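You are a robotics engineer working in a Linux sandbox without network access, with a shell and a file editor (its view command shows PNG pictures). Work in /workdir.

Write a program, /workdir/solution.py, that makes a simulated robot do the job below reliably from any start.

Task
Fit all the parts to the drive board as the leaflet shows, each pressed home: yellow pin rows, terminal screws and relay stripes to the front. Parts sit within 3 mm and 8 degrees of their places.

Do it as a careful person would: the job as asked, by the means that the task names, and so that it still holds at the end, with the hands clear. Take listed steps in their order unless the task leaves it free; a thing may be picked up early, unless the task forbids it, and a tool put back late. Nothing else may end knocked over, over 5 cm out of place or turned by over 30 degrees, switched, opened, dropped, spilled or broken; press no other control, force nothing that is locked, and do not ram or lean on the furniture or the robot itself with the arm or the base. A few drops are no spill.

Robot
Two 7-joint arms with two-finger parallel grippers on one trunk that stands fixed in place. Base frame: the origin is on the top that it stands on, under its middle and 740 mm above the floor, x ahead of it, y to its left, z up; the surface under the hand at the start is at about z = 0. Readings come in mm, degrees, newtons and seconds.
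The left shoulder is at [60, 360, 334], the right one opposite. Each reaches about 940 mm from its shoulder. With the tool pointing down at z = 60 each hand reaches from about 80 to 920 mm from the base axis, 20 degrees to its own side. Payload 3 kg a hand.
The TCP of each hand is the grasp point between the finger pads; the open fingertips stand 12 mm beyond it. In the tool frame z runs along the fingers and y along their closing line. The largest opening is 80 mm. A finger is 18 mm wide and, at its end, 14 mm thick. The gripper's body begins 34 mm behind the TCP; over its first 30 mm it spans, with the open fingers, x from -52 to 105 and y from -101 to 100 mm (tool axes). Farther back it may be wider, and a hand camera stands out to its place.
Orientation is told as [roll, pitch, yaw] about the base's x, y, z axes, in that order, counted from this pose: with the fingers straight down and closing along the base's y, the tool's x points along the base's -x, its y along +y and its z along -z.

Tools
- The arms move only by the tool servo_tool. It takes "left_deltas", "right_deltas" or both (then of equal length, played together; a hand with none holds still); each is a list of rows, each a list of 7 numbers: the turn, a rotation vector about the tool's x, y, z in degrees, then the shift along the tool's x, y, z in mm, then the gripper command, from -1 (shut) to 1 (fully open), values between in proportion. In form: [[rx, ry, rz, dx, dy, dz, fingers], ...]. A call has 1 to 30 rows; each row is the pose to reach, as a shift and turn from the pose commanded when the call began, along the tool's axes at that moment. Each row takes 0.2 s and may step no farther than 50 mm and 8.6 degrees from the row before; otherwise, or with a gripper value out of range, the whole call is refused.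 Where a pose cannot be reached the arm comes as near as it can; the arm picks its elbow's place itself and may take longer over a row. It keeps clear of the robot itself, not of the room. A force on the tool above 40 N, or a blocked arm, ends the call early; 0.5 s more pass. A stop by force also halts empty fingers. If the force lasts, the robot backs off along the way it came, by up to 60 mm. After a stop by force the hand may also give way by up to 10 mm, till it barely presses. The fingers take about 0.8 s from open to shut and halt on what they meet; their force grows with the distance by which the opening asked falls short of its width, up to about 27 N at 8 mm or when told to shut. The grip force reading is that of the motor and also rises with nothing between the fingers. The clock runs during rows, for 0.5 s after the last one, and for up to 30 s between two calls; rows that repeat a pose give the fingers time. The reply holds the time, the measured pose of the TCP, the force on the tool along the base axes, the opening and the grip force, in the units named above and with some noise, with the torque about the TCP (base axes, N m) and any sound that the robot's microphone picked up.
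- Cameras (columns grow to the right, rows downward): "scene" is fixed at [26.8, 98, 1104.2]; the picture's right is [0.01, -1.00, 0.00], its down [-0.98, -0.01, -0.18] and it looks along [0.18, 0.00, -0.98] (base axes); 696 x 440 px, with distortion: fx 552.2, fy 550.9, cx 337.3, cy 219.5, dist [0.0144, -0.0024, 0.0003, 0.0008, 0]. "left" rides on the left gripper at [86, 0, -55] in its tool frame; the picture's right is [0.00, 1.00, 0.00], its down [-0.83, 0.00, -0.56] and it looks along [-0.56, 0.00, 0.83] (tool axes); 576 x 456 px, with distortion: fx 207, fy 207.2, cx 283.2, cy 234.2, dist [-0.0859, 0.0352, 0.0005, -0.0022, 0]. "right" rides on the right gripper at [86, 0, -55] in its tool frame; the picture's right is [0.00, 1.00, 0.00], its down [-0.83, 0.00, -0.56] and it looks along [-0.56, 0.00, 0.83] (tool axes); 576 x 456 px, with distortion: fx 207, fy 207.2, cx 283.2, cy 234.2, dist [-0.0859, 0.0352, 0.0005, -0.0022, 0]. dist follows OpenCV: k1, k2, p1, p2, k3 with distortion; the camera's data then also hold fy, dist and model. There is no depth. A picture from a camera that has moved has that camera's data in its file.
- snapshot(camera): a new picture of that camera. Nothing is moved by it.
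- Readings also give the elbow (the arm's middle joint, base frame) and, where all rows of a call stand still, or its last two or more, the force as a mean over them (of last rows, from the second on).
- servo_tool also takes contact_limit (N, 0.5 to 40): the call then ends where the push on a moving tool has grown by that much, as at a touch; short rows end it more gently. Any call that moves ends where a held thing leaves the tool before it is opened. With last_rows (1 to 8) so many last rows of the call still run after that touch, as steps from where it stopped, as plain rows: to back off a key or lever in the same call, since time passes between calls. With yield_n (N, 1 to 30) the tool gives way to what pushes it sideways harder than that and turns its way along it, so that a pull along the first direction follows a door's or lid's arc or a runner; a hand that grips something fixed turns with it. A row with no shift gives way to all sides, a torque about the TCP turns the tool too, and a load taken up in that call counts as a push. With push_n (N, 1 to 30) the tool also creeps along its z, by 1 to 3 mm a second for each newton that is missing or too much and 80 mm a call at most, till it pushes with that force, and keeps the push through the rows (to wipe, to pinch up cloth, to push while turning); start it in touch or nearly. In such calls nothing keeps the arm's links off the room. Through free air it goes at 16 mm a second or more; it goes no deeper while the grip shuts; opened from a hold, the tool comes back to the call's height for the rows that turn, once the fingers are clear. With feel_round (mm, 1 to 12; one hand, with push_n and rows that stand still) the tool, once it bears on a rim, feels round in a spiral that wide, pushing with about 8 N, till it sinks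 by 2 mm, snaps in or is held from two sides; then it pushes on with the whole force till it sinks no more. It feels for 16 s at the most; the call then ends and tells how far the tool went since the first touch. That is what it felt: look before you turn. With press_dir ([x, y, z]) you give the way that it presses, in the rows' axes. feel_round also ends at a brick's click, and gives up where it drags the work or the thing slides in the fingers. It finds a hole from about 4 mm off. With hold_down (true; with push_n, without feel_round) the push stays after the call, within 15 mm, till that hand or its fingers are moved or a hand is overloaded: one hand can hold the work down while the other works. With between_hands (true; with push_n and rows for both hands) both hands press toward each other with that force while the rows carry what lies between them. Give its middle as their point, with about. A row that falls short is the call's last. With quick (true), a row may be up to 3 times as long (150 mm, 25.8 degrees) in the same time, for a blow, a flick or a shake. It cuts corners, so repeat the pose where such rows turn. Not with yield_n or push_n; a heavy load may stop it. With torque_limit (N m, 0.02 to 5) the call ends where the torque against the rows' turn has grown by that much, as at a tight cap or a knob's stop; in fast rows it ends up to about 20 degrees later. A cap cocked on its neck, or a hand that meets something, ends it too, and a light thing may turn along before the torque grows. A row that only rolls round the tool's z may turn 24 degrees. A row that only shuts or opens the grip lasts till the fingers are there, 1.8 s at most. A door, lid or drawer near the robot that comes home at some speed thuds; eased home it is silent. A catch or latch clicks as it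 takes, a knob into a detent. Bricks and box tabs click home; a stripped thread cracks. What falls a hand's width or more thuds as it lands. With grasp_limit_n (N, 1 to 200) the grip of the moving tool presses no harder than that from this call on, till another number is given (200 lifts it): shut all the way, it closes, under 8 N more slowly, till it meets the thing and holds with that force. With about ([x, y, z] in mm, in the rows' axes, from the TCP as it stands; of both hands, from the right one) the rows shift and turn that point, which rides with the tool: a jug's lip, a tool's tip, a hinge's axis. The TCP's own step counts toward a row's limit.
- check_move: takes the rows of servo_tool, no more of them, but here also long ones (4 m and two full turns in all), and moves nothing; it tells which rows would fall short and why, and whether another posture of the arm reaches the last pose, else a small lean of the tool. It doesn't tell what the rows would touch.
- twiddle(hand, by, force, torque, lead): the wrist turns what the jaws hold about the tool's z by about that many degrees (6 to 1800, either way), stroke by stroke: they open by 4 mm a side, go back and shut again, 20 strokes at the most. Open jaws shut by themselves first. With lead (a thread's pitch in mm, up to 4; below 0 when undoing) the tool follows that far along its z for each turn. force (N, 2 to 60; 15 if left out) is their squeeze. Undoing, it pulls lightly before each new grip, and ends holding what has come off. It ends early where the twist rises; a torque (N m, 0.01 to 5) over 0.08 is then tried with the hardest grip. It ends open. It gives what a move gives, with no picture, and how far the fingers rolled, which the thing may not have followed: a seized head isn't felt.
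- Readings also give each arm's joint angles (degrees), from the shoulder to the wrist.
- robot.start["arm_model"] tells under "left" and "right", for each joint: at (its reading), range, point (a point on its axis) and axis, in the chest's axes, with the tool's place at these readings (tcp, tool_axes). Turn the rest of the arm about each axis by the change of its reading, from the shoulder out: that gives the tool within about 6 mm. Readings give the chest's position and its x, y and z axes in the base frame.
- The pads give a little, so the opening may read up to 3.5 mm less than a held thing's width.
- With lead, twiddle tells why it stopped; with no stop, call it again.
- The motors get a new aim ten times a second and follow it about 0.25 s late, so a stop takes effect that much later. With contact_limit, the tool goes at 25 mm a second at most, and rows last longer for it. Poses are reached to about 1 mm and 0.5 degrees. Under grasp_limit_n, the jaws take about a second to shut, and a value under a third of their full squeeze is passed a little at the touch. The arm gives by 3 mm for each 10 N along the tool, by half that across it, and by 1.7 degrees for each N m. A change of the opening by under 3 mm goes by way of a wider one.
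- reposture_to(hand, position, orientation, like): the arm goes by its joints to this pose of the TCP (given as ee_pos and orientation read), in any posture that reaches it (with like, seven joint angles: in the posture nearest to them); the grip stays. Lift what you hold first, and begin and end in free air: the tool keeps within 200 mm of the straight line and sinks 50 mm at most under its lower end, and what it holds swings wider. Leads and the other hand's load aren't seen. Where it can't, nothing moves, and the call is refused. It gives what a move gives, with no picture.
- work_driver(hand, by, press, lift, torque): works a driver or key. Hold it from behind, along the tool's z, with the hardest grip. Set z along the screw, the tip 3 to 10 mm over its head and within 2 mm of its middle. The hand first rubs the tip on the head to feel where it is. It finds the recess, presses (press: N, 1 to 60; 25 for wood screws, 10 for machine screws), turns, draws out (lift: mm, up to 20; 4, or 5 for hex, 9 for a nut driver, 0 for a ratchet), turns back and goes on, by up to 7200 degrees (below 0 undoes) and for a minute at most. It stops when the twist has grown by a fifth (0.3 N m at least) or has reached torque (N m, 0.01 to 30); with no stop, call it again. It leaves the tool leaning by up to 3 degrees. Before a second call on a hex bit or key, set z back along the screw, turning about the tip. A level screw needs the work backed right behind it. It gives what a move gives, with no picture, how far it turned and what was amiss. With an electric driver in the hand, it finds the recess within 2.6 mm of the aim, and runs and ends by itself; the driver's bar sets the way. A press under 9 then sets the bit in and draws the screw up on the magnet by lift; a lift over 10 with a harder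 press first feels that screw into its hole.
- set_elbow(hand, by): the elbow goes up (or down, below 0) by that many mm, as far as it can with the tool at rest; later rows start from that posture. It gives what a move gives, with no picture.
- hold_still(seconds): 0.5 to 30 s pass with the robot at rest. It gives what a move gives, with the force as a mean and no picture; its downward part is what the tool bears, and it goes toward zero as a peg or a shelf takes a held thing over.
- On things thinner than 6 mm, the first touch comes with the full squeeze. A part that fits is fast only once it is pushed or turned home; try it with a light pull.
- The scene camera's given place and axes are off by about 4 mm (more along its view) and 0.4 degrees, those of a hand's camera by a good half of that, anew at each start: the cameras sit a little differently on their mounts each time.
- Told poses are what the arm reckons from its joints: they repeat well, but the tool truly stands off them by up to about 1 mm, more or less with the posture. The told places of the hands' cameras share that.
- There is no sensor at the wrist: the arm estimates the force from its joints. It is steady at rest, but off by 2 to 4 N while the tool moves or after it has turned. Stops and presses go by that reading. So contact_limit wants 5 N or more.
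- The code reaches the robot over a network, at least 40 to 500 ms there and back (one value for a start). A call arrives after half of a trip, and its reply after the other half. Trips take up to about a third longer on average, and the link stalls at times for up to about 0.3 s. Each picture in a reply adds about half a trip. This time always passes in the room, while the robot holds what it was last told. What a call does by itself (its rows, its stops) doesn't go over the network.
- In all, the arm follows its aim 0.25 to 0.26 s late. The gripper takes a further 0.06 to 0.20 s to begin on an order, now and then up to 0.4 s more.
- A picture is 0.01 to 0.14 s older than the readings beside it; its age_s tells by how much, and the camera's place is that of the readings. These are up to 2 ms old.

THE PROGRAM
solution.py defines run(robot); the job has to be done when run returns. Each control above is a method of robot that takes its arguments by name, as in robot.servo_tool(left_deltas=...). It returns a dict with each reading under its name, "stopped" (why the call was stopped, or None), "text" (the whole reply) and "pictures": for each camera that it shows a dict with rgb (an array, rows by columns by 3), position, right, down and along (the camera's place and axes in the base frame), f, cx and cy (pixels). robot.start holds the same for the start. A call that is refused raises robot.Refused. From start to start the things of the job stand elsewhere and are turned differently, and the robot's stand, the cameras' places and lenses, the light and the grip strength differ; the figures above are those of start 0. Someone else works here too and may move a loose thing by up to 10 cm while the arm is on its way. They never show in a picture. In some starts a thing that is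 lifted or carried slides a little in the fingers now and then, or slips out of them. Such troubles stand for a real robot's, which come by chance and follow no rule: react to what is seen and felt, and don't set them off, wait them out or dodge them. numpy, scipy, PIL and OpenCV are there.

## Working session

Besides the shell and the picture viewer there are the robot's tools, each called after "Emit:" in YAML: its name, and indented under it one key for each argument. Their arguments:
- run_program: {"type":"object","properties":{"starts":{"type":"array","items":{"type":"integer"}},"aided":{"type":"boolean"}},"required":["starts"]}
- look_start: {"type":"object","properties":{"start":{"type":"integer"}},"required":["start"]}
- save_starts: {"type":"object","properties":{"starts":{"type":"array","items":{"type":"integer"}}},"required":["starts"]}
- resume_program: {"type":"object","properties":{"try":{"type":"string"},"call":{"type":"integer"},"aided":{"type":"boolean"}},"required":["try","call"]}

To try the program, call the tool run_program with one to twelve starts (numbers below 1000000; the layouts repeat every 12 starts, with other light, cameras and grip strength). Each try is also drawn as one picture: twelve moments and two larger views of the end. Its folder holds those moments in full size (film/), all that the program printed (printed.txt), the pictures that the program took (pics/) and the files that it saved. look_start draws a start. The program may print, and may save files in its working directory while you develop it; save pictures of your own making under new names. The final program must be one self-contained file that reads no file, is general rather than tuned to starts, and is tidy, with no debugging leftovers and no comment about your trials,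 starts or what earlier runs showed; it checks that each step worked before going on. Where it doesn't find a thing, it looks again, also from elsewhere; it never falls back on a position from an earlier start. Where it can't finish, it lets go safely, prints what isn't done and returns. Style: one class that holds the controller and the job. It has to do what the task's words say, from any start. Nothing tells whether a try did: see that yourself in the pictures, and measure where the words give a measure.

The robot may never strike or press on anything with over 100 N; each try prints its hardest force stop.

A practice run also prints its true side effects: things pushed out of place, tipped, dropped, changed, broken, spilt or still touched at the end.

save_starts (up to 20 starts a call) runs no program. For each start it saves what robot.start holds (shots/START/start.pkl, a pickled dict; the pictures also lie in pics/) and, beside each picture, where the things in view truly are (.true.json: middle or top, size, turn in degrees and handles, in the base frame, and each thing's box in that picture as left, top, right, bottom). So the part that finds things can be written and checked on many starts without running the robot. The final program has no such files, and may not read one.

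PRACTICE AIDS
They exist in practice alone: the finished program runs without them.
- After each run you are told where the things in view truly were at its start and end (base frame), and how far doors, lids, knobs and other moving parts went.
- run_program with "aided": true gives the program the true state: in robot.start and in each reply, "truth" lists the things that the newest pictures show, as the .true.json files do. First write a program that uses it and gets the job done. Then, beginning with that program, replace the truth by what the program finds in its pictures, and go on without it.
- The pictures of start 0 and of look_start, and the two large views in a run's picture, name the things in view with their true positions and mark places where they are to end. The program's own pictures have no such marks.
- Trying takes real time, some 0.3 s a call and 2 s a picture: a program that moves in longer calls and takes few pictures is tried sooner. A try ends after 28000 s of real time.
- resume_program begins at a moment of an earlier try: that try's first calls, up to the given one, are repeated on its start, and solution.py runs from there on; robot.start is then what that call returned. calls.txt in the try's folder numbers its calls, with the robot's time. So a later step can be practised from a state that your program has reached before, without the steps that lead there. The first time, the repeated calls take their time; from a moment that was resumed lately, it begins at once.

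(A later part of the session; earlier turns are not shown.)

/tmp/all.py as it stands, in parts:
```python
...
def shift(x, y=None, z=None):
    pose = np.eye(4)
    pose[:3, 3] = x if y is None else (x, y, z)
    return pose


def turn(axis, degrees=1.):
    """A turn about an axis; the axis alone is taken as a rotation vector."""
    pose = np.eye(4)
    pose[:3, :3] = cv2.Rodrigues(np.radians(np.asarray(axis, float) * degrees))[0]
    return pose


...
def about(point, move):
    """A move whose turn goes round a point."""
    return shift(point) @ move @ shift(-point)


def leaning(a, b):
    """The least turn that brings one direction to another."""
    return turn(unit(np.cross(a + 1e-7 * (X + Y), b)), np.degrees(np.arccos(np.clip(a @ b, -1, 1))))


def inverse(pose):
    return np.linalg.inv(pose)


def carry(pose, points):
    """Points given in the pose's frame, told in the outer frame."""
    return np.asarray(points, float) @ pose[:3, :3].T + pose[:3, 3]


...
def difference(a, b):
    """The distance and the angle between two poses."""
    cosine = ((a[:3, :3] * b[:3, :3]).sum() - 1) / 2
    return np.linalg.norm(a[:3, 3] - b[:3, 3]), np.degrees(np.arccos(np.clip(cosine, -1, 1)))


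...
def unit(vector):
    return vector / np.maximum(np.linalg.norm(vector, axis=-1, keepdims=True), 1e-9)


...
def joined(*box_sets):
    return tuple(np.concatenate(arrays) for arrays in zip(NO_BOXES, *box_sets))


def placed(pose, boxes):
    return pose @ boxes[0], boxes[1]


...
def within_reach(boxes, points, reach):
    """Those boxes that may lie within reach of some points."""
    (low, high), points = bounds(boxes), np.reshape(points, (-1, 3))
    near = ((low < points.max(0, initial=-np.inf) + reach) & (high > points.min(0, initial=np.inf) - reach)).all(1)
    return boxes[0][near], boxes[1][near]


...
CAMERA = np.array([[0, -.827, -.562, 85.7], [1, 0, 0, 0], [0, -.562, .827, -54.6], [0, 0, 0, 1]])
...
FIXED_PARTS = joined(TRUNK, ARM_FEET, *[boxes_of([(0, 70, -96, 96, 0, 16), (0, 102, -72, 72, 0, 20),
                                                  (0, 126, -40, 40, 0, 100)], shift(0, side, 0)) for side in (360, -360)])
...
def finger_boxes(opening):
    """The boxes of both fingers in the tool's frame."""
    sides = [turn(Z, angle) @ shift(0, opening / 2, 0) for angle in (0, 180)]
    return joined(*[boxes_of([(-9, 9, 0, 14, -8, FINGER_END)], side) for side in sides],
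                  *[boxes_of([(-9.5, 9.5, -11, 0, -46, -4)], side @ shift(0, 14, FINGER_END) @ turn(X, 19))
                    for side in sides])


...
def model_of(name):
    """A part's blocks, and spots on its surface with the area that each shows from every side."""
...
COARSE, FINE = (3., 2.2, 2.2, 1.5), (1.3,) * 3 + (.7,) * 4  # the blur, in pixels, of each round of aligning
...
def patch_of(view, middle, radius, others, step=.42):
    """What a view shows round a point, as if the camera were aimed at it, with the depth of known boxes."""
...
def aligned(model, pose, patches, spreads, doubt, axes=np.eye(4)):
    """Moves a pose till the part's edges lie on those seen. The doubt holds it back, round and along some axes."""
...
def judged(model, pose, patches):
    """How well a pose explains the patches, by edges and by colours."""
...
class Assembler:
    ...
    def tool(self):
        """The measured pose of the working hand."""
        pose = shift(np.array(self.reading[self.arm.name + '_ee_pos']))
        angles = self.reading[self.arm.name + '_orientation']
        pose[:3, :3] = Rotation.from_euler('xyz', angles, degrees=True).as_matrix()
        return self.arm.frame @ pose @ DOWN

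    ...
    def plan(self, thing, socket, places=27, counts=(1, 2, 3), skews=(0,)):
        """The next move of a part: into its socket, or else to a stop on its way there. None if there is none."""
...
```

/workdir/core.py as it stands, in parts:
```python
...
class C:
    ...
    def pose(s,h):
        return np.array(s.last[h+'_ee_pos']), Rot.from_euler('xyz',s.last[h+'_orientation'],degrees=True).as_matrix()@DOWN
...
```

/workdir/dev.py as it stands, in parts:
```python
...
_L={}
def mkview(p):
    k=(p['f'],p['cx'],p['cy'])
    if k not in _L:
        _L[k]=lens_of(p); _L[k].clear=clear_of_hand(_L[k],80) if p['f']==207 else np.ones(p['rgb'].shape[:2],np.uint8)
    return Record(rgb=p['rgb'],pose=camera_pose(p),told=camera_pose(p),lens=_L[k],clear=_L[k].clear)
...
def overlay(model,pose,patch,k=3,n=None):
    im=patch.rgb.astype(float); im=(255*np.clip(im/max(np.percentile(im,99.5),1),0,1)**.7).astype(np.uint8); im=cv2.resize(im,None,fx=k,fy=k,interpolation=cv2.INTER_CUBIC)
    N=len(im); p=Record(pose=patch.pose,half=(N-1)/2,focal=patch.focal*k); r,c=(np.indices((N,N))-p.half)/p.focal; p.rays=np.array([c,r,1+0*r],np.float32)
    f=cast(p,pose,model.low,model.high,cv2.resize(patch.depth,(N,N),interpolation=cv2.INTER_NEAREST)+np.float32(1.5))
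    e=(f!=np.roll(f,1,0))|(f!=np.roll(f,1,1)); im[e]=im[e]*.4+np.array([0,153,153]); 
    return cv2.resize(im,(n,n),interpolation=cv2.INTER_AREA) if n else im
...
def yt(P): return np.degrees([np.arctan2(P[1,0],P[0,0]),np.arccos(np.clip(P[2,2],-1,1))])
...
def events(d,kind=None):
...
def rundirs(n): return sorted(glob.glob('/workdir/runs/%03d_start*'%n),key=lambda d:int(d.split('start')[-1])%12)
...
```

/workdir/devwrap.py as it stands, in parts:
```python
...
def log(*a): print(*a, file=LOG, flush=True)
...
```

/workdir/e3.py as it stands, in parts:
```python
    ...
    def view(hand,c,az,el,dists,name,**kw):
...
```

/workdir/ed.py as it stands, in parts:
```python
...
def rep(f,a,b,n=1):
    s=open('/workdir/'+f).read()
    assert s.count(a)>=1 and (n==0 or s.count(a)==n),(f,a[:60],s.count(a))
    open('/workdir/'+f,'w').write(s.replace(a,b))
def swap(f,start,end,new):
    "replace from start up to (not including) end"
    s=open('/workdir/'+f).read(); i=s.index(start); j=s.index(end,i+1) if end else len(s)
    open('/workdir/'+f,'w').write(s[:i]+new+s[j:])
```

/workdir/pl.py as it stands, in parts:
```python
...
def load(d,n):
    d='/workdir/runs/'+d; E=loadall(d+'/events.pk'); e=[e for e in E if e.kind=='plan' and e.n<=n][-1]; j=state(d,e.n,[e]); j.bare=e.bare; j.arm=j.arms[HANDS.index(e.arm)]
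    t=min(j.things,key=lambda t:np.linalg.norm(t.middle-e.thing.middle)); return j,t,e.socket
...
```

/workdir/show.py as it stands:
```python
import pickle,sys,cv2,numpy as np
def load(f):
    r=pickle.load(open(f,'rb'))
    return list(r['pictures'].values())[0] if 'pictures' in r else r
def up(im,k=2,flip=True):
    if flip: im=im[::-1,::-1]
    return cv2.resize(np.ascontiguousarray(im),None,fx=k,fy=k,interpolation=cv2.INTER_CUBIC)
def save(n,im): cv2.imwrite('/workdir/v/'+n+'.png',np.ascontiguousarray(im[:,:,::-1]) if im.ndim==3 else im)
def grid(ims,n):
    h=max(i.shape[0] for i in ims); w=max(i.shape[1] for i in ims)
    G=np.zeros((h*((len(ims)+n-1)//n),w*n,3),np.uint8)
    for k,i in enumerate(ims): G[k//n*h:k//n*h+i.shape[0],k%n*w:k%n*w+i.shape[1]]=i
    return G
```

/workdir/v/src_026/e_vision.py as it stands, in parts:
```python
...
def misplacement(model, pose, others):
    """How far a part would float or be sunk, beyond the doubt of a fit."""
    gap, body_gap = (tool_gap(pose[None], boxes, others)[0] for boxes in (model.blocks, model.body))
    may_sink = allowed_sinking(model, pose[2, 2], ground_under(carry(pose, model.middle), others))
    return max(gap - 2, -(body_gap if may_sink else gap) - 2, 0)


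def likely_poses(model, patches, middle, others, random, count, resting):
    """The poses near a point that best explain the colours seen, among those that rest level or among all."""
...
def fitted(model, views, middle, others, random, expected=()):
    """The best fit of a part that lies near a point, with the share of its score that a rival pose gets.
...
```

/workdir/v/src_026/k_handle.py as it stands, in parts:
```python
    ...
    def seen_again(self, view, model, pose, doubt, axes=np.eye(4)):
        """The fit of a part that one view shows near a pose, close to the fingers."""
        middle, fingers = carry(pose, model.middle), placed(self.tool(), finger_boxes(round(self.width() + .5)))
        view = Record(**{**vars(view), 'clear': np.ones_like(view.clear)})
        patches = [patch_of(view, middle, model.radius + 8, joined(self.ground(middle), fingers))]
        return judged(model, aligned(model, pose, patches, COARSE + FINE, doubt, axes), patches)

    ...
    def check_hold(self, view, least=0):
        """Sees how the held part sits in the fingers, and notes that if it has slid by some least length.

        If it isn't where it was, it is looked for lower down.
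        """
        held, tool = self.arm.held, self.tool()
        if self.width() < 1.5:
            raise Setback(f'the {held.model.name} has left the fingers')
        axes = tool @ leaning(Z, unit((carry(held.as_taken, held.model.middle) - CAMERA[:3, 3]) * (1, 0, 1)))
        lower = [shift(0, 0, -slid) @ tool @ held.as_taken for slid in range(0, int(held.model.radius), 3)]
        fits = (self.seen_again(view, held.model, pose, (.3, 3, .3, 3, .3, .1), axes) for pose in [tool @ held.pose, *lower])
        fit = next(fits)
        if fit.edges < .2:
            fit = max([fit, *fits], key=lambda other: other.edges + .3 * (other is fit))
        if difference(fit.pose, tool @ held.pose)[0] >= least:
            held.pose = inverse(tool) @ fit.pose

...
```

```bash
cd /workdir && cat > hd.py <<'EOF'
# dataset of hold checks
from dev import *
from multiprocessing import Pool
def err(model,pose,t): return np.linalg.norm(carry(pose,model.middle)-t['centre']),abs(yt(pose)[1]-t['tilt'])
def one(d):
    out=[]; seen=set(); taken=None; n=0; pushes=[]; plans=[]
    for l in open(d+'/log.txt'):
        if l.startswith('  #'): n=int(l.split()[0][1:])
        if l.startswith('PUSHED'): pushes.append(n)
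        if l.startswith('PLAN'): plans.append((n,l))
    for e in events(d,'again'):
        if not e.held: taken=None; continue
        if e.view.number in seen: continue
        seen.add(e.view.number); first=taken is None
        if first: taken=inverse(e.tool)@e.pose; n0=e.n
        T=[t for t in e.truth or [] if t['name']==e.model.name]
        if not T: continue
        t=min(T,key=lambda t:np.linalg.norm(e.fit.middle-t['centre'])); a=err(e.model,e.fit.pose,t)
        if a[0]<40:
            out.append(Record(d=d[-12:],n=e.n,n0=n0,plan=[l for k,l in plans if k<=e.n][-1],pushed=any(n0<k<=e.n for k in pushes),fit=e.fit.pose,edges=e.fit.edges,rgb=cv2.imencode('.jpg',e.view.rgb,[1,99,cv2.IMWRITE_JPEG_SAMPLING_FACTOR,cv2.IMWRITE_JPEG_SAMPLING_FACTOR_444])[1],vpose=e.view.pose,hand=e.view.hand,name=e.model.name,pose=e.pose,taken=taken,tool=e.tool,width=e.width,t=t,first=first,ground=within_reach(joined(e.walls,e.supports,FIXED_PARTS),e.fit.middle,60),lens=pickle.load(open(d+'/tape.pk','rb'))[3]['pictures'][e.view.hand]))
    return out
if __name__=='__main__':
    D=sum(Pool(2).map(one,sum((rundirs(k) for k in (20,21,22,25,26)),[]),1),[]); print(len(D)); pickle.dump(D,open('v/hold.pk','wb'))
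EOF
python3 hd.py; cat > hg.py <<'EOF'
from hd import *
D=pickle.load(open('v/hold.pk','rb'))
R=[]
for e in D:
    m=model_of(e.name); a=err(m,e.tool@e.taken,e.t); b=err(m,e.fit,e.t); v=inverse(e.tool)[:3,:3]@(e.t['centre']-carry(e.tool@e.taken,m.middle))
    if not e.pushed: R.append(a+b)
    if (a[0]>2.3 or a[1]>4.5 or (not e.pushed and (b[0]>2.5 or b[1]>5))): print(e.d[-3:],e.n,e.name[:7],'P'*e.pushed,'L'*(e.first and e.d>'025'),' '.join(e.plan.split()[2:5:2]),'S'*('SOCKET' in e.plan),'taken %.1f/%.0f'%a,v.round(),'down',(-e.tool[2,:3]).round(1),'fit %.1f/%.0f'%b,'e%.1f'%e.edges)
print(len(R)); print(np.percentile(R,[50,80,90,95,98],axis=0))
EOF
python3 hg.py
```

```text
962
110 711 blue bl   x w3.3  taken 1.0/7 [ 1.  0. -0.] down [-0.4  0.   0.9] fit 1.1/7 e1.6
116 547 red dri   x w7.2  taken 2.8/1 [-2. -0.  2.] down [0.2 0.  1. ] fit 2.8/0 e2.2
123 375 blue pr P  y w2.3 S taken 3.3/9 [ 0. -1. -3.] down [ 0.3 -0.   0.9] fit 4.4/7 e0.5
124 342 purple    x w2.3 S taken 2.5/0 [-0.  0.  2.] down [ 0.1 -0.   1. ] fit 1.8/0 e2.0
137 243 purple    x w3.4  taken 5.3/4 [-3. -1. -5.] down [-0.8  0.   0.6] fit 2.6/3 e0.4
137 927 black r   x w0.7 S taken 17.8/2 [-0. -1. 18.] down [-0. -0.  1.] fit 16.5/1 e-0.0
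139 200 white r P  y w2.4 S taken 0.7/16 [-0.  0. -1.] down [ 0.1 -0.   1. ] fit 2.3/13 e0.4
139 272 white r   x w2.3 S taken 1.0/5 [1. 0. 0.] down [-0. -0.  1.] fit 1.1/3 e1.2
140 603 red dri   x w7.2  taken 2.5/7 [ 2. -0.  2.] down [-0.6 -0.   0.8] fit 4.9/6 e0.2
147 911 black r  L x w0.7 S taken 15.2/0 [-0. -1. 15.] down [-0. -0.  1.] fit 12.0/4 e-0.1
150 454 red dri  L y w1.6 S taken 3.9/1 [-0. -0.  4.] down [ 0. -0.  1.] fit 2.6/0 e1.1
151 196 white r  L y w2.2 S taken 3.1/2 [ 0. -3. -2.] down [ 0.1 -0.   1. ] fit 3.2/0 e0.2
151 256 purple   L y w1.2  taken 3.0/0 [-2. -2.  1.] down [-0. -0.  1.] fit 3.2/1 e1.2
151 286 purple   L x w2.3 S taken 3.6/1 [ 3. -1.  1.] down [0.1 0.  1. ] fit 3.0/1 e2.1
151 832 orange   L x w1.4  taken 2.9/3 [ 3. -0. -1.] down [0.6 0.  0.8] fit 2.8/2 e2.3
151 860 orange   L x w1.3  taken 1.1/8 [ 1. -0. -1.] down [-0.8  0.   0.6] fit 2.2/8 e1.2
157 133 white r   y w1.6 S taken 1.1/2 [-0. -1. -1.] down [ 0.1 -0.   1. ] fit 2.1/8 e1.3
157 165 white r   y w1.6 S taken 0.7/1 [-0. -0. -1.] down [0.1 0.  1. ] fit 2.4/10 e1.3
157 191 white r   y w1.6 S taken 0.4/0 [ 0.  0. -0.] down [0.1 0.  1. ] fit 2.4/12 e1.3
157 268 white r   y w2.0 S taken 0.7/1 [ 0. -0. -1.] down [ 0.1 -0.   1. ] fit 2.6/11 e1.3
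157 416 purple    x w4.9 S taken 2.4/2 [-2. -0.  1.] down [-0.8 -0.   0.6] fit 2.4/2 e0.8
159 247 blue pr  L x w3.9 S taken 1.0/5 [-1. -0. -1.] down [-0.3 -0.   1. ] fit 1.8/5 e1.0
160 1160 black r  L x w0.7 S taken 5.6/2 [0. 0. 6.] down [ 0.2 -0.   1. ] fit 3.5/13 e1.6
160 1163 black r   x w0.7 S taken 5.4/1 [ 1. -0.  5.] down [ 0.2 -0.   1. ] fit 2.9/15 e0.7
160 1177 black r P  x w0.7 S taken 4.4/8 [-1. -0.  4.] down [0.4 0.  0.9] fit 3.7/23 e0.2
160 1189 black r P  x w0.7 S taken 5.3/7 [-1.  0.  5.] down [0.4 0.  0.9] fit 4.3/22 e0.2
160 1204 black r P  x w0.7 S taken 4.9/10 [-2.  1.  5.] down [0.5 0.  0.9] fit 4.4/25 e0.3
160 1215 black r P  x w0.7 S taken 4.6/9 [-1.  0.  4.] down [0.4 0.  0.9] fit 4.2/25 e0.3
160 1227 black r P  x w0.7 S taken 4.4/11 [-1.  0.  4.] down [0.4 0.  0.9] fit 4.1/25 e0.2
160 1238 black r P  x w0.7 S taken 4.9/10 [-2.  0.  5.] down [0.4 0.  0.9] fit 4.6/24 e0.4
160 1254 black r P  x w0.7 S taken 5.4/21 [-5. -0.  3.] down [0.4 0.  0.9] fit 5.4/33 e0.1
160 1711 black r  L x w0.9 S taken 0.7/0 [ 0.  0. -0.] down [-0.7 -0.   0.7] fit 0.9/6 e1.2
160 1714 black r   x w0.9 S taken 0.4/1 [-0.  0. -0.] down [0.7 0.  0.7] fit 1.8/9 e1.9
161 658 purple  P  y w4.3 S taken 2.9/14 [ 3.  0. -1.] down [-0.8 -0.   0.6] fit 2.8/15 e0.6
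162 729 red dri  L x w4.9  taken 1.5/44 [ 1. -0.  0.] down [ 0.4 -0.   0.9] fit 1.7/47 e0.0
162 731 red dri   x w4.9  taken 1.5/44 [ 1. -0. -0.] down [-0.1 -0.   1. ] fit 1.7/42 e0.5
162 759 red dri   x w2.5  taken 0.4/0 [ 0. -0.  0.] down [ 0.5 -0.   0.9] fit 1.4/8 e1.7
164 587 red dri  L x w7.2  taken 2.3/2 [-2. -0.  0.] down [-0.8 -0.   0.6] fit 2.2/5 e0.9
164 598 red dri   x w7.2  taken 2.3/1 [-2.  1.  1.] down [0.2 0.  1. ] fit 2.3/1 e2.7
164 622 red dri  L x w2.6  taken 2.5/0 [-0.  1. -2.] down [-0.7  0.   0.7] fit 1.9/1 e1.8
167 632 blue bl  L x w2.1  taken 0.4/1 [-0. -0. -0.] down [-0. -0.  1.] fit 0.2/6 e1.3
928
[[0.78 0.37 0.8  0.72]
 [1.18 0.83 1.2  1.53]
 [1.48 0.94 1.44 2.04]
 [1.77 1.75 1.67 2.59]
 [2.25 1.97 2.26 4.28]]
```

```bash
cd /workdir && cat > he.py <<'EOF'
from hd import *
from dev import _L
D=pickle.load(open('v/hold.pk','rb'))
def viewof(e):
    v=mkview(dict(e.lens,rgb=cv2.imdecode(e.rgb,1))); v.pose=e.vpose; v.clear=np.ones_like(v.clear); return v
def again(e,v,model,pose,doubt,axes):
    middle, fingers = carry(pose, model.middle), placed(e.tool, finger_boxes(round(e.width + .5)))
    patches = [patch_of(v, middle, model.radius + 8, joined(e.ground, fingers))]
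    return judged(model, aligned(model, pose, patches, COARSE + FINE, doubt, axes), patches)
def fits(e):
    v=viewof(e); m=model_of(e.name); axes = e.tool @ leaning(Z, unit((carry(e.taken, m.middle) - CAMERA[:3, 3]) * (1, 0, 1)))
    out=[]
    for k in range(0,int(m.radius),3):
        P=shift(0,0,-k)@e.tool@e.taken
        f=again(e,v,m,P,(.3,.4,.3,3,.3,.1),axes); out.append(Record(k=k,pose=f.pose,edges=f.edges,colour=f.colour,score=f.score,err=err(m,f.pose,e.t),moved=difference(f.pose,P)))
        if out[0].moved[0]<1.2 and out[0].edges>.4 and out[0].err[0]<2.5: break
    if len(_L)>6: _L.clear()
    return out
if __name__=='__main__': pickle.dump(Pool(2).map(fits,D,40),open('v/holdf.pk','wb'))
EOF
time python3 he.py; cat > hf.py <<'EOF'
from hd import *
D=pickle.load(open('v/hold.pk','rb')); F=pickle.load(open('v/holdf.pk','rb'))
print(np.percentile([f[0].err+tuple(f[0].moved) for e,f in zip(D,F) if not e.pushed],[50,80,90,95,98,99],axis=0))
s=lambda f:'%s e%.1f S%.0f m%.1f E%.0f/%.0f'%(f.k,f.edges,f.score,f.moved[0],*f.err)
for e,f in zip(D,F):
    if (f[0].moved[0]>1.8 or f[0].edges<.25) and not (e.pushed and e.d[-3:]=='160'): print(e.d[-3:],e.n,e.name[:7],'P'*e.pushed,'tk%.0f/%.0f'%err(model_of(e.name),e.tool@e.taken,e.t),s(f[0]),'|',' | '.join(s(x) for x in sorted(f[1:],key=lambda f:-f.score/(1+(f.moved[0]/4)**2))[:2]))
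EOF
python3 hf.py
```

```text
[[0.79 0.43 0.37 0.06]
 [1.18 0.82 0.69 0.14]
 [1.4  0.93 0.96 0.22]
 [1.62 1.69 1.23 0.28]
 [2.2  2.01 1.48 0.35]
 [2.71 2.8  1.71 0.43]]
112 949 green t P tk1/0 0 e0.2 S268 m1.3 E1/0 | 3 e0.2 S277 m0.1 E3/0 | 6 e0.2 S272 m1.2 E5/0
123 375 blue pr P tk3/9 0 e0.8 S101 m2.8 E2/9 | 21 e0.0 S0 m0.0 E24/9 | 24 e0.0 S0 m0.0 E27/9
123 824 green t P tk2/0 0 e1.3 S377 m2.1 E1/0 | 3 e1.3 S388 m0.6 E1/0 | 6 e1.4 S442 m3.1 E3/0
123 833 green t P tk2/0 0 e1.5 S407 m2.0 E2/0 | 3 e1.6 S456 m0.7 E1/0 | 6 e1.6 S485 m3.3 E2/0
134 448 red dri  tk2/1 0 e1.8 S614 m1.8 E2/1 | 3 e1.9 S636 m1.1 E1/1 | 6 e0.6 S-23 m0.7 E4/1
137 243 purple   tk5/4 0 e0.4 S262 m2.9 E3/4 | 3 e0.4 S302 m3.6 E4/4 | 6 e0.4 S322 m4.2 E7/4
137 927 black r  tk18/2 0 e-0.0 S620 m1.5 E17/2 | 18 e0.5 S1299 m0.3 E1/2 | 21 e0.5 S1303 m2.0 E2/2
139 200 white r P tk1/16 0 e0.4 S454 m2.2 E3/16 | 3 e0.4 S423 m0.4 E3/16 | 15 e0.0 S0 m0.0 E16/16
140 603 red dri  tk2/7 0 e0.2 S-75 m2.5 E5/7 | 12 e0.9 S481 m0.3 E12/7 | 9 e0.9 S483 m0.8 E9/7
141 512 red dri  tk2/1 0 e2.3 S562 m2.0 E1/1 | 3 e2.2 S554 m2.4 E2/1 | 6 e2.0 S507 m2.9 E5/1
146 1303 green t  tk0/0 0 e0.2 S327 m0.3 E1/0 | 6 e0.1 S161 m1.1 E5/0 | 9 e0.2 S143 m0.6 E8/0
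147 911 black r  tk15/0 0 e-0.0 S297 m3.7 E12/0 | 15 e0.7 S1238 m0.8 E1/0 | 18 e0.5 S975 m1.0 E4/0
150 238 white r  tk2/1 0 e1.1 S604 m1.8 E2/1 | 3 e1.1 S621 m0.7 E1/1 | 6 e0.6 S341 m1.7 E3/1
150 454 red dri  tk4/1 0 e1.1 S548 m3.0 E3/1 | 3 e1.1 S579 m0.8 E1/1 | 6 e1.1 S595 m1.3 E1/1
151 196 white r  tk3/2 0 e0.2 S474 m0.6 E3/2 | 3 e0.2 S479 m2.0 E4/2 | 6 e-0.1 S258 m3.3 E6/2
151 415 red dri  tk1/1 0 e0.2 S109 m0.5 E1/1 | 12 e1.2 S122 m2.2 E14/1 | 9 e1.2 S129 m3.0 E11/1
151 993 green t  tk2/1 0 e1.7 S1053 m2.0 E1/1 | 3 e1.6 S1051 m1.1 E1/1 | 6 e1.7 S1060 m4.0 E1/1
160 1163 black r  tk5/1 0 e0.2 S786 m1.5 E7/1 | 6 e0.6 S1126 m0.1 E1/1 | 3 e0.4 S1094 m1.7 E1/1
162 729 red dri  tk2/44 0 e0.0 S-70 m0.4 E2/44 | 9 e0.0 S-384 m3.1 E6/44 | 3 e-0.1 S-244 m0.2 E3/44
164 317 red dri  tk1/0 0 e0.2 S255 m0.8 E1/0 | 3 e0.2 S247 m0.5 E3/0 | 6 e0.2 S224 m1.4 E6/0
real	0m50.647s
user	1m37.040s
sys	0m0.745s
```

```bash
cd /workdir && cat > b.py <<'EOF'
from ed import *
f='src/k_handle.py'
swap(f,"        lower = [shift(0, 0, -slid) @ tool @ held.as_taken for slid","        if difference(fit.pose, tool @ held.pose)[0] >= least:",'''
        def fit_from(pose, weight=1.):
            fit = self.seen_again(view, held.model, pose, (.3, .4, .3, 3, .3, .1), axes)
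            fit.moved = difference(fit.pose, pose)[0]
            fit.score *= weight / (1 + (fit.moved / 4) ** 2)
            return fit

        fits = [fit_from(tool @ held.pose, 1.25)]
        if fits[0].moved > 1.8 or fits[0].edges < .3:
            fits += [fit_from(shift(0, 0, -slid) @ tool @ held.as_taken) for slid in np.arange(0, held.model.radius, 3)]
        fit = max(fits, key=lambda fit: fit.score)
''')
EOF
python3 b.py; for d in $(ls runs | grep "^0\(1[89]\|2\)"); do n=${d#*start}; if [ $((n%12)) = 6 ]; then echo == $d; python3 lt.py $d | grep -A1 "FIT red driver.*TRUE \[2.. 7" | cut -c1-150; fi; done; sed -n '/^def first_guesses/,/^def aligned/p' src/e_vision.py; sed -n '/^def fitted/,$p' src/e_vision.py; sed -n '/^def misplacement/,/^def [a-z]*(/p' src/e_vision.py | head -24
```

```text
== 020_start114
539 FIT red driver module e1.4 c0.7 r0.63 a0 [241.5 737.6 3.8] [-179.6 71.8] TRUE [241 737 4] -180 71
539 PLAN left x c21.8 w3.9 width 9 G [-2. -6.2 32.9] [-27 3.8 s102]>[45 1.1 s34] @[264 600 14] t0
== 022_start138
472 FIT red driver module e1.1 c0.5 r0.24 a0 [241.3 737.8 3.6] [180. 71.7] TRUE [242 737 4] -180 71
472 PLAN left x c24.3 w3.9 width 9 G [-2. -7.6 31.5] [-27 3.1 s102]>[45 1.1 s117] @[168 552 0] t0
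== 025_start150
488 FIT red driver module e0.7 c0.4 r0.71 a0 [241.4 738.2 5.6] [-176.1 37.7] TRUE [241 737 4] -180 71
497 FIT red driver module e1.3 c0.6 r0.23 a0 [241.2 737.3 3.5] [-179.6 71.7] TRUE [241 737 4] -180 71
497 PLAN left x c24 w3.9 width 9 G [-2. -7.6 31.5] [-27 3.5 s103]>[45 1.1 s111] @[168 552 0] t0
== 026_start162
484 FIT red driver module e0.8 c0.2 r0.82 a4 [241.1 743.9 0.8] [ 1. 104.3] TRUE [242 737 4] -180 71
488 FIT red driver module e0.8 c0.2 r0.30 a3 [240.9 743. 0.7] [ 0.3 110.3] TRUE [242 737 4] -180 71
488 SETBACK the red driver module is not where it was seen
--
600 FIT red driver module e1.2 c0.5 r0.86 a7 [241.7 749.1 7.7] [-0.6 32.1] TRUE [242 737 4] -180 71
612 FIT red driver module e0.8 c0.1 r0.94 a3 [241.2 743.2 1.8] [ 0.5 108.4] TRUE [242 737 4] -180 71
612 SETBACK the red driver module is not where it was seen
--
715 FIT red driver module e1.1 c0.4 r0.82 a7 [241.6 749.4 7.5] [0.6 28.7] TRUE [242 737 4] -180 71
719 FIT red driver module e0.8 c0.2 r0.73 a0 [241.4 738.7 4.6] [-178.4 31.1] TRUE [242 737 4] -180 71
719 PLAN left x c19.6 w4.9 width 9 G [-2. 10.3 31.6] [-26 2.6 s98]>[5 0.1 s33] @[336 592 14] t0
def first_guesses(model, patches, middle, others, random, count):
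    """Poses to begin a fit from, each with whether it rests level. A black part is also told by its print."""
    found = [(likely_poses(model, patches, middle, others, random, count, True), True),
             (likely_poses(model, patches, middle, others, random, round(.4 * count), False), False)]
    if model.name.startswith('black'):
        found.append((standing_poses(model, patches, middle, others, round(.3 * count)), True))
    for (rotations, middles), resting in found:
        for rotation, place in zip(rotations, middles):
            pose = shift(place - rotation @ model.middle)
            pose[:3, :3] = rotation
            yield pose, resting


def painted(tone, valid, regions):
    """A patch as it would look with these regions, each in the smoothly changing tone that it shows."""
    cell, count = 5, regions.max() + 1
    rims = cv2.morphologyEx(regions.astype(np.uint8), cv2.MORPH_GRADIENT, np.ones((3, 3), np.uint8)) > 0
    cells = np.arange(len(regions)) // cell
    size = cells[-1] + 1
    slots = ((cells[:, None] * size + cells) * count + regions).ravel()
    weights = (np.where(rims, .15, 1.) * valid + 1e-4).ravel()
    sums = [np.bincount(slots, weights * layer, size * size * count) for layer in (1, *tone.reshape(len(slots), -1).T)]
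    sums = [blurred(layer.reshape(size, size, count).astype(np.float32), 1.3).ravel()[slots] for layer in sums]
    return (np.stack(sums[1:], -1) / sums[0][:, None]).reshape(tone.shape)


def drawn(model, pose, patch):
    """The part's colour at each pixel (or -1), the depths, and the patch's regions with the part in it."""
    depth = patch.depth + np.float32(1.5)
    faces = cast(patch, pose, model.low, model.high, depth)
    kinds = np.unique(model.colours, return_inverse=True)[1]
    regions = np.where(faces < 0, patch.regions, patch.regions.max() + 1 + 3 * kinds[faces // 3] + faces % 3)
    return np.where(faces < 0, -1, model.colours[faces // 3]), depth, regions


def aligned(model, pose, patches, spreads, doubt, axes=np.eye(4)):
def fitted(model, views, middle, others, random, expected=()):
    """The best fit of a part that lies near a point, with the share of its score that a rival pose gets.

    Poses that rest level or are expected are favoured; those that float or sink are not.
    """
    patches = [patch_of(view, middle, model.radius + 8, others) for view in views]

    def fit_from(pose, resting, spreads):
        pose = aligned(model, pose, patches, spreads, (.01 if resting else 30,) * 2 + (30, 10, 10, 10))
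        fit = judged(model, pose, patches)
        fit.amiss = misplacement(model, pose, others)
        fit.resting = bool(resting and carry(pose, model.corners)[..., 2].min() < ground_under(fit.middle, others) + 2)
        foreseen = any(np.less(difference(pose, other), (3, 15)).all() for other in expected)
        fit.score += abs(fit.score) * (.12 * fit.resting + .15 * foreseen - .05 * fit.amiss)
        return fit

    fits = [fit_from(*guess, COARSE) for guess in first_guesses(model, patches, middle, others, random, 10)]
    fits += [fit_from(pose, pose[2, 2] > .999, FINE) for pose in expected]
    fits.sort(key=lambda fit: -fit.score)
    fits = [fit_from(fit.pose, fit.resting, FINE) for fit in fits[:3]]
    best = max(fits, key=lambda fit: fit.score)
    fits += [fit_from(best.pose @ about(model.middle, turn(Z, 180)), best.resting, FINE), fit_from(best.pose, False, FINE)]
    best = max(fits, key=lambda fit: fit.score)
    rivals = [fit.score for fit in fits if turned_by(model, fit.pose, best.pose) > 35]
    best.rival = max(rivals, default=0) / max(best.score, 1)
    return best
def misplacement(model, pose, others):
    """How far a part would float or be sunk, beyond the doubt of a fit."""
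    gap, body_gap = (tool_gap(pose[None], boxes, others)[0] for boxes in (model.blocks, model.body))
    may_sink = allowed_sinking(model, pose[2, 2], ground_under(carry(pose, model.middle), others))
    return max(gap - 2, -(body_gap if may_sink else gap) - 2, 0)


def likely_poses(model, patches, middle, others, random, count, resting):
    """The poses near a point that best explain the colours seen, among those that rest level or among all."""
    rotations = np.array([(turn(Z, yaw) @ leaning(up, Z))[:3, :3] for up in model.rests for yaw in range(0, 360, 20)]
                         if resting else Rotation.random(250, random).as_matrix(), np.float32)
    middles, hull = np.tile(middle, (len(rotations), 1)), (model.corners.reshape(-1, 3) - model.middle).T
    for stage, (reach, swing, kept) in enumerate(((2, 10, 100), (1.2, 7, 40), (.8, 4, 24), (.4, 2.5, count))):
        maps = [np.array([blurred(layer, reach / patch.step * .6) for layer in patch.evidence]) for patch in patches]
        if stage == 0:
            spots = middle + random.uniform(-8, 8, (600, 3))
            scores = colour_scores(model, rotations[random.integers(len(rotations), size=600)], spots, patches, maps)
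            middles[:] = np.median(spots[np.argsort(-scores)[:12]], 0)
        tries = max(4, 500 // len(rotations))
        for _ in range(4):
            steps = random.normal(size=(len(rotations), tries, 6)) * random.uniform(.3, 1, (len(rotations), tries, 1))
            steps[:, 0] = steps[..., :2 * resting] = 0
            turns = Rotation.from_rotvec(steps.reshape(-1, 6)[:, :3] * swing, degrees=True).as_matrix()
            rotations = turns.astype(np.float32) @ rotations.repeat(tries, 0)
```

```bash
cd /workdir && sed -n '/^def model_of/,$p' src/d_parts.py | head -50; grep -n "driver" src/d_parts.py | head; grep -n "^def module" -A14 src/d_parts.py
```

```text
def model_of(name):
    """A part's blocks, and spots on its surface with the area that each shows from every side."""
    looks = LOOKS[name]
    spans = np.array([row[1:] for row in looks], np.float32).reshape(-1, 3, 2)
    low, high = spans[..., 0], spans[..., 1]
    model = Record(name=name, low=low, high=high, middle=(low.min(0) + high.max(0)) / 2,
                   colours=np.array([list(COLOURS).index(row[0]) for row in looks]),
                   corners=(low + high)[:, None] / 2 + CORNERS * (high - low)[:, None] / 2)
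    model.radius = np.linalg.norm(model.corners - model.middle, axis=-1).max()
    model.boxes = boxes_of(np.c_[low.min(0), high.max(0)])
    model.blocks = boxes_of(spans)
    model.twins = [np.eye(4)] + [turn(Z, 180)] * ('fuse' in name)
    model.stem = low[low[:, 2] > 0, 2].min()  # how far it may stand in a socket or in a pad's slot
    model.body = boxes_of(spans[low[:, 2] > 0])
    model.centre = np.average((low + high) / 2, 0, (high - low).prod(1))
    model.rests = rests_of(model.corners.reshape(-1, 3) - model.centre)
    spots = []
    for index, axis, side in itertools.product(range(len(looks)), range(3), (-1, 1)):
        size = high[index] - low[index]
        counts = np.where(np.arange(3) == axis, 1, np.ceil(size / (model.radius / 6.5))).astype(int)
        shares = (np.indices(counts).reshape(3, -1).T + .5) / counts
        shares[:, axis] = .5 + .51 * side
        area = size.prod() / size[axis] / len(shares)
        if np.median(size) > 1 and area > .5:
            spots += [(low[index] + share * size, side * area * np.eye(3)[axis], index) for share in shares]
    spots, normals, owners = (np.array(column) for column in zip(*spots))
    shown = np.maximum(SIGHTS @ normals.T, 0)
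    for index in set(owners):
        enter, leave = ray_spans(spots, SIGHTS[:, None], low[index], high[index])
        shown[enter < leave] = 0
    seen = shown.any(0)
    model.spots, model.shown = spots[seen].astype(np.float32), shown[:, seen].astype(np.float32)
    model.spot_colours, model.area = model.colours[owners[seen]], shown.sum(1).mean()
    return model
54:    'red driver module': module('red', 20.6, 12.7, 8, ('silver', -2, 0, 9, 9, 10.1, 12.7),
17:def module(colour, length, rows, pins, *fittings):
18-    looks = [block(colour, 0, 0, length, rows + PITCH, 8.5, 10.1)]
19-    for strip, y in (('yellow', -rows / 2), ('black', rows / 2)):
20-        looks += [block(strip, 0, y, pins * PITCH, 2.3, *heights) for heights in ((6, 8.5), (10.1, 10.9))]
21-        looks += [block('gold', (pin - (pins - 1) / 2) * PITCH, y, .7, .7, 0, 6) for pin in range(pins)]
22-    return looks + [block(*fitting) for fitting in fittings]
23-
24-
25-def plug(colour, poles):
26-    looks = [block(colour, 0, 0, poles * 5 - .2, 12, 8, 20), block(colour, 0, -1, poles * 5 - 1.6, 5, 0, 8),
27-             block(colour, 0, 2.5, poles * 5 - 4.6, 2, 0, 8)]
28-    for x in (np.arange(poles) - (poles - 1) / 2) * 5:
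29-        looks += [block('silver', x, -6.3, 3, .8, 13.2, 16), block('black', x, 1.35, 3, 4.3, 20, 20.05),
30-                  block('silver', x, 2.3, 2.6, 1.4, 20, 20.1)]
31-    return looks
```

```bash
cd /workdir && cat > b.py <<'EOF'
from ed import *
f='src/e_vision.py'
rep(f,"""    best = max(fits, key=lambda fit: fit.score)
    rivals =""","""    best = max(fits, key=lambda fit: fit.score)
    for angles in () if best.resting else ((180,), (-35, 35)):
        fits += [fit_from(best.pose @ about(model.centre, turn(axis, angle)), False, COARSE + FINE)
                 for axis in (X, Y) for angle in angles]
        best = max(fits, key=lambda fit: fit.score)
    rivals =""")
EOF
python3 b.py; cat > fe.py <<'EOF'
from dev import *
from multiprocessing import Pool
def err(model,pose,t):
    dy=abs((yt(pose)[0]-t['yaw']+180)%360-180); dy=min(dy,180-dy) if 'fuse' in model.name else dy
    return np.linalg.norm(carry(pose,model.middle)-t['centre']),max(abs(yt(pose)[1]-t['tilt']),dy)
def q(fit): return (fit.edges + fit.colour) * (1 if fit.edges > .6 else .4) / max(fit.amiss / 4 + .7, 1)/(1.8 if 'fuse' in fit.model.name else 1)
def one(d):
    out=[]; n=0
    for e in events(d,'fit'):
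        T=[t for t in e.truth or [] if t['name']==e.model.name]
        if e.fit.resting or not T: continue
        t=min(T,key=lambda t:np.linalg.norm(e.fit.middle-t['centre'])); n+=1
        f=fitted(e.model,e.views,e.middle,within_reach(joined(e.walls,e.supports,FIXED_PARTS),e.middle,60),np.random.default_rng(0),e.expected)
        a,b=err(e.model,e.fit.pose,t),err(e.model,f.pose,t)
        if max(a[0],b[0])>3 or max(a[1],b[1])>12 or (f.rival>.87)!=(e.fit.rival>.87): out.append('%s %d %s old %.0f/%.0f q%.1f r%.2f new %.0f/%.0f q%.1f r%.2f'%(d[-3:],e.n,e.model.name[:8],*a,q(e.fit),e.fit.rival,*b,q(f),f.rival))
    print(n,*out,sep='\n',flush=True)
Pool(2).map(one,sum((rundirs(k) for k in (22,25,26)),[]),1)
EOF
time python3 fe.py | grep -v "^[0-9]*$"
```

```text
132 684 green te old 85/55 q0.0 r0.00 new 93/29 q0.0 r0.00
139 243 white ra old 142/176 q0.2 r0.36 new 145/115 q0.2 r0.85
139 555 orange t old 61/131 q0.4 r0.96 new 61/132 q0.4 r0.94
139 579 orange t old 54/118 q0.0 r0.00 new 57/75 q0.0 r0.00
139 1015 orange t old 53/50 q0.0 r0.00 new 52/70 q0.0 r0.00
139 1515 green te old 344/88 q0.0 r0.00 new 341/83 q0.0 r0.00
141 232 purple g old 70/80 q0.0 r0.00 new 65/121 q0.0 r0.00
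141 468 red driv old 1/158 q2.9 r0.77 new 1/156 q2.9 r0.77
141 494 red driv old 1/96 q1.9 r0.53 new 1/173 q1.9 r0.53
144 428 red driv old 192/149 q0.0 r0.00 new 190/88 q0.0 r0.00
140 517 red driv old 6/15 q1.2 r0.86 new 1/0 q3.0 r0.81
140 521 red driv old 5/11 q1.6 r0.70 new 1/0 q3.0 r0.83
140 531 red driv old 4/30 q1.1 r0.74 new 5/18 q1.4 r0.88
140 561 red driv old 6/13 q2.1 r0.95 new 7/2 q2.3 r0.93
140 565 red driv old 12/4 q2.2 r0.93 new 10/2 q2.4 r0.84
140 789 blue bla old 85/60 q0.0 r0.00 new 78/74 q0.0 r0.00
146 756 yellow b old 105/13 q0.6 r0.00 new 105/15 q0.6 r0.00
146 760 yellow b old 108/12 q0.6 r0.00 new 108/15 q0.6 r0.00
146 868 blue bla old 46/77 q0.0 r-0.46 new 41/85 q0.0 r0.00
150 489 red driv old 2/33 q1.1 r0.71 new 1/1 q1.9 r0.37
150 950 green te old 24/159 q2.3 r1.00 new 11/16 q3.3 r0.97
151 800 orange t old 1/1 q3.1 r0.85 new 1/1 q3.1 r0.94
151 959 green te old 65/84 q0.0 r0.00 new 67/114 q0.0 r0.00
151 977 green te old 1/1 q2.7 r0.95 new 2/0 q2.7 r0.84
153 304 blue pro old 98/35 q0.0 r-5.23 new 98/41 q0.0 r-5.28
153 474 red driv old 1/150 q2.0 r0.63 new 1/152 q2.0 r0.63
159 777 black re old 74/106 q0.0 r-1.96 new 79/120 q0.0 r-11.28
161 222 purple g old 80/112 q-0.0 r-2.86 new 88/67 q0.0 r0.00
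160 1385 black re old 524/179 q-0.1 r-64.85 new 543/177 q-0.0 r-134.05
160 1439 black re old 472/58 q0.0 r0.34 new 474/51 q0.0 r0.84
160 1579 black re old 488/92 q-0.0 r-36.27 new 487/177 q0.0 r-1.46
160 1602 black re old 367/124 q0.1 r0.53 new 362/91 q0.1 r-4.05
162 222 white ra old 109/125 q0.0 r0.00 new 112/94 q0.0 r0.00
162 485 red driv old 8/179 q0.6 r0.82 new 13/180 q0.7 r0.67
162 489 red driv old 7/180 q0.7 r0.30 new 7/180 q0.7 r0.31
162 601 red driv old 13/179 q0.7 r0.86 new 8/48 q0.6 r0.97
162 613 red driv old 7/179 q0.6 r0.94 new 1/1 q1.7 r0.38
162 716 red driv old 13/179 q0.6 r0.82 new 12/180 q0.6 r0.84
162 720 red driv old 2/40 q1.1 r0.73 new 13/180 q0.6 r0.94
166 150 white ra old 59/130 q-0.1 r-14.91 new 66/53 q0.0 r-1.92
164 437 red driv old 3/7 q2.0 r0.67 new 3/8 q2.0 r0.61
164 473 red driv old 10/2 q1.5 r0.77 new 1/3 q2.4 r0.57
164 512 red driv old 1/11 q2.3 r0.73 new 4/5 q2.2 r0.72
164 544 red driv old 3/3 q1.2 r0.98 new 5/27 q0.7 r0.98
164 576 red driv old 3/1 q2.2 r0.67 new 3/1 q2.2 r0.68
real	3m39.455s
user	6m28.843s
sys	0m10.998s
```

```bash
cd /workdir && sed -n '/^def likely_poses/,/^def standing/p' src/e_vision.py | tail -22; cat > a.py <<'EOF'
from dev import *
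E=[e for e in events('/workdir/runs/026_start162','fit') if e.n in (485,489,601,613,716,720)]
g=within_reach(joined(E[0].walls,E[0].supports,FIXED_PARTS),E[0].middle,60)
e=E[3]; T=fitted(e.model,e.views,e.middle,g,np.random.default_rng(0),e.expected).pose
print(g[0][:,:3,3],g[1]); ims=[]
for e in E:
    P=[patch_of(v,e.middle,e.model.radius+8,g) for v in e.views]
    f=judged(e.model,aligned(e.model,T,P,FINE,(30,30,30,10,10,10)),P); print(e.n,e.middle,f.middle,'%.1f %.1f %.0f a%.1f'%(f.edges,f.colour,f.score,misplacement(e.model,f.pose,g)),'old %.0f'%e.fit.score)
    if e.n in (489,720): ims+=[overlay(e.model,f.pose,p,3,250) for p in P]+[cv2.resize(p.rgb,(250,250),interpolation=cv2.INTER_CUBIC) for p in P]
save('a',grid(ims,4))
EOF
python3 a.py; ls -la v/a.png
```

```text
            middles[:] = np.median(spots[np.argsort(-scores)[:12]], 0)
        tries = max(4, 500 // len(rotations))
        for _ in range(4):
            steps = random.normal(size=(len(rotations), tries, 6)) * random.uniform(.3, 1, (len(rotations), tries, 1))
            steps[:, 0] = steps[..., :2 * resting] = 0
            turns = Rotation.from_rotvec(steps.reshape(-1, 6)[:, :3] * swing, degrees=True).as_matrix()
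            rotations = turns.astype(np.float32) @ rotations.repeat(tries, 0)
            middles = (middles[:, None] + steps[..., 3:] * reach).reshape(-1, 3)
            ground = np.maximum(ground_under(middles, others), 0) if resting else -20
            floor = ground - 1.5 - allowed_sinking(model, rotations[:, 2, 2], ground)
            middles[:, 2] = np.maximum(middles[:, 2], floor - (rotations[:, 2] @ hull).min(1))
            scores = colour_scores(model, rotations, middles, patches, maps)
            best = scores.reshape(-1, tries).argmax(1) + np.arange(0, len(scores), tries)
            rotations, middles, scores = rotations[best], middles[best], scores[best]
        order = np.argsort(-scores)
        alike = np.einsum('aij,bij->ab', rotations[order], rotations[order]) > 1 + 2 * np.cos(np.radians(20))
        order = order[~np.tril(alike, -1).any(1)][:kept]
        rotations, middles = rotations[order], middles[order]
    return rotations, middles


def standing_poses(model, patches, middle, others, count):
[[ 300.  -382.6 -100. ]
 [ 300.  1124.9  900. ]] [[1200.  1117.4  100. ]
 [1200.   375.1 1100. ]]
485 [241.42 742.72   2.95] [241.59 737.59   3.19] 1.5 0.2 670 a0.0 old 219
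489 [243.3  741.62   3.01] [241.46 737.54   3.08] 1.3 0.3 615 a0.0 old 243
601 [240.92 741.72   5.8 ] [241.19 737.63   3.78] 1.4 0.3 622 a0.0 old 279
613 [242.36 743.07   3.64] [241.32 737.65   3.73] 1.3 0.3 610 a0.0 old 229
716 [241.78 742.05   2.11] [241.45 737.59   3.51] 1.4 0.3 658 a0.0 old 270
720 [240.25 741.05   6.55] [241.27 737.53   4.13] 1.4 0.2 576 a0.0 old 347
-rw-r--r-- 1 agent agent 1297100 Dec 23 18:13 v/a.png
```

View /workdir/v/a.png

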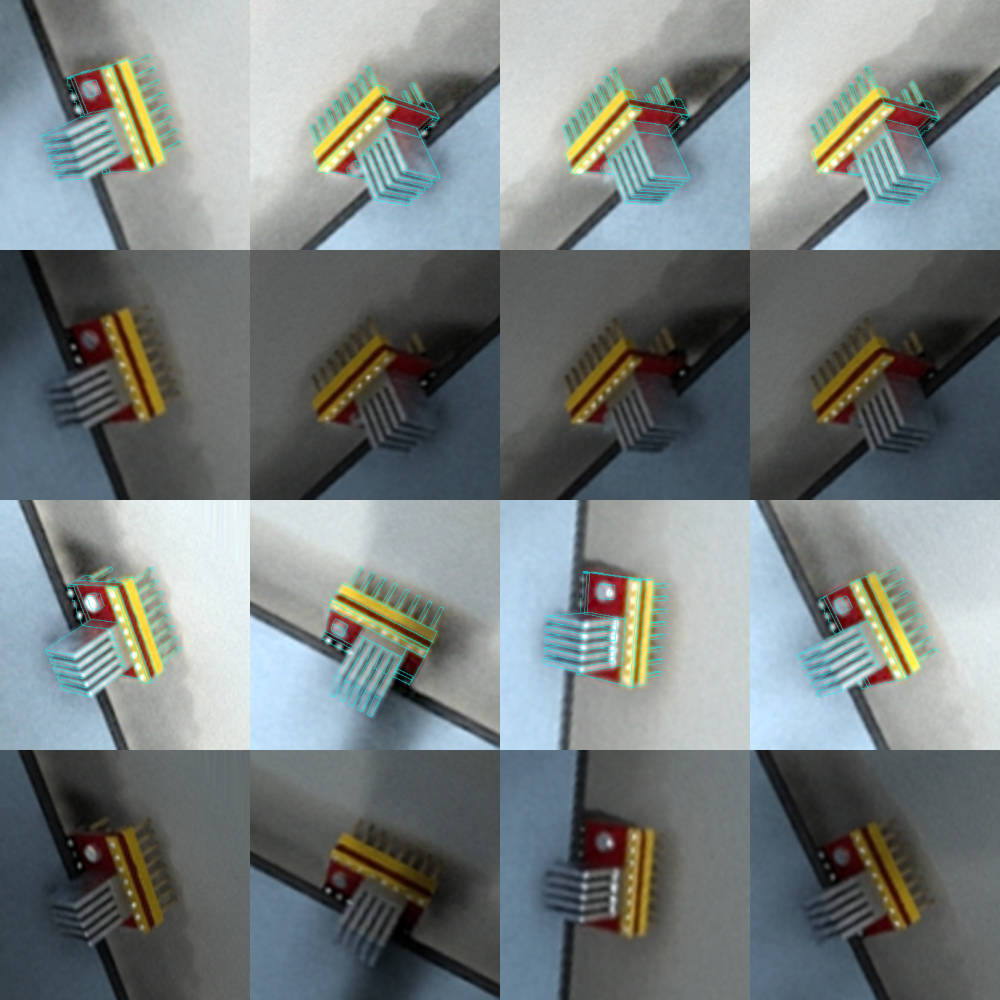

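```bash
cd /workdir && cat > b.py <<'EOF'
from ed import *
f='src/e_vision.py'
swap(f,"    fits = [fit_from(*guess, COARSE) for guess in first_guesses(model, patches, middle, others, random, 10)]","    rivals =",'''    def ranked(fits):
        return sorted(fits, key=lambda fit: -fit.score)

    def refined(fits):
        return [fit_from(fit.pose, fit.resting, FINE) for fit in ranked(fits)[:3]]

    fits = refined([fit_from(*guess, COARSE) for guess in first_guesses(model, patches, middle, others, random, 10)]
                   + [fit_from(pose, pose[2, 2] > .999, FINE) for pose in expected])
    best = ranked(fits)[0]
    fits += [fit_from(best.pose @ about(model.middle, turn(Z, 180)), best.resting, FINE), fit_from(best.pose, False, FINE)]
    if not ranked(fits)[0].resting:  # a part that leans on something takes a wider search
        guesses = poses_of(model, *likely_poses(model, patches, middle, others, random, 24, False))
        fits += refined([fit_from(pose, False, 2 * COARSE) for pose in guesses])
        for angles in ((180,), (-35, 35)):
            turns = [about(model.centre, turn(axis, angle)) for axis in (X, Y) for angle in angles]
            fits += [fit_from(pose, False, COARSE + FINE) for pose in ranked(fits)[0].pose @ turns]
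    best = ranked(fits)[0]
''')
swap(f,"    for (rotations, middles), resting in found:","\n\ndef painted",'''    return [(pose, resting) for places, resting in found for pose in poses_of(model, *places)]
''')
rep(f,"def first_guesses(",'''def poses_of(model, rotations, middles):
    poses = np.tile(np.eye(4), (len(rotations), 1, 1))
    poses[:, :3, :3], poses[:, :3, 3] = rotations, middles
    return poses @ shift(-model.middle)


def first_guesses(''')
EOF
python3 b.py; sed -n '/^def standing_poses/,/^def poses_of/p' src/e_vision.py; sed -i 's/sum((rundirs(k) for k in (22,25,26)),\[\])/["\/workdir\/runs\/"+d for d in sys.argv[1:]]/' fe.py; time python3 fe.py 026_start162 026_start164 022_start140 025_start150
```

```text
def standing_poses(model, patches, middle, others, count):
    """The upright poses near a point in which the part's light and dark spots best match those seen."""
    places = plane(shift(middle), 12, 12, 1.7).reshape(-1, 3) * (1, 1, 0)
    grounds = np.unique(np.maximum(ground_under(places + middle * Z, others), 0).round())
    heights = np.unique([grounds, grounds - allowed_sinking(model, 1, grounds)]) + model.middle[2]
    middles = (places + heights[:, None, None] * Z).reshape(-1, 3)
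    own, lights = hue_of(list(COLOURS.values()))[2][model.spot_colours], [hue_of(patch.rgb)[2] for patch in patches]
    found = []
    for yaw in range(0, 360, 15):
        rotations, scores = np.tile(np.float32(turn(Z, yaw)[:3, :3]), (len(middles), 1, 1)), 0.
        for patch, light in zip(patches, lights):
            pixel, area, _ = spots_seen(model, rotations, middles, patch)
            a, b = (values - (dot(area, values) / area.sum(1))[:, None]
                    for values in (own, blurred(light, .8 / patch.step).take(pixel)))
            scores = scores + dot(area, a * b) / np.sqrt(dot(area, a * a) * dot(area, b * b + .01) + 1)
        found.append((-scores.max(), yaw, rotations[0], middles[scores.argmax()]))
    return [np.array(column) for column in zip(*sorted(found)[:count])][2:]


def poses_of(model, rotations, middles):
8
162 222 white ra old 109/125 q0.0 r0.00 new 106/174 q0.3 r0.37
162 485 red driv old 8/179 q0.6 r0.82 new 13/179 q0.7 r0.70
162 489 red driv old 7/180 q0.7 r0.30 new 2/36 q0.9 r0.83
162 601 red driv old 13/179 q0.7 r0.86 new 5/32 q0.9 r0.92
162 613 red driv old 7/179 q0.6 r0.94 new 1/1 q1.7 r0.48
162 716 red driv old 13/179 q0.6 r0.82 new 1/1 q1.7 r0.40
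162 720 red driv old 2/40 q1.1 r0.73 new 2/41 q1.1 r0.73
13
164 437 red driv old 3/7 q2.0 r0.67 new 3/4 q1.9 r0.57
164 473 red driv old 10/2 q1.5 r0.77 new 3/4 q2.5 r0.61
164 498 red driv old 3/6 q1.8 r0.63 new 3/2 q1.8 r0.60
164 544 red driv old 3/3 q1.2 r0.98 new 4/9 q1.7 r0.55
164 576 red driv old 3/1 q2.2 r0.67 new 3/1 q2.2 r0.68
5
150 489 red driv old 2/33 q1.1 r0.71 new 1/1 q1.9 r0.37
150 950 green te old 24/159 q2.3 r1.00 new 11/16 q3.3 r0.99
10
140 517 red driv old 6/15 q1.2 r0.86 new 1/0 q3.0 r0.81
140 521 red driv old 5/11 q1.6 r0.70 new 1/0 q3.0 r0.83
140 531 red driv old 4/30 q1.1 r0.74 new 0/2 q2.9 r0.55
140 561 red driv old 6/13 q2.1 r0.95 new 7/2 q2.3 r0.93
140 565 red driv old 12/4 q2.2 r0.93 new 10/2 q2.4 r0.84
140 789 blue bla old 85/60 q0.0 r0.00 new 78/74 q0.0 r0.00
real	2m0.384s
user	3m44.752s
sys	0m6.991s
```

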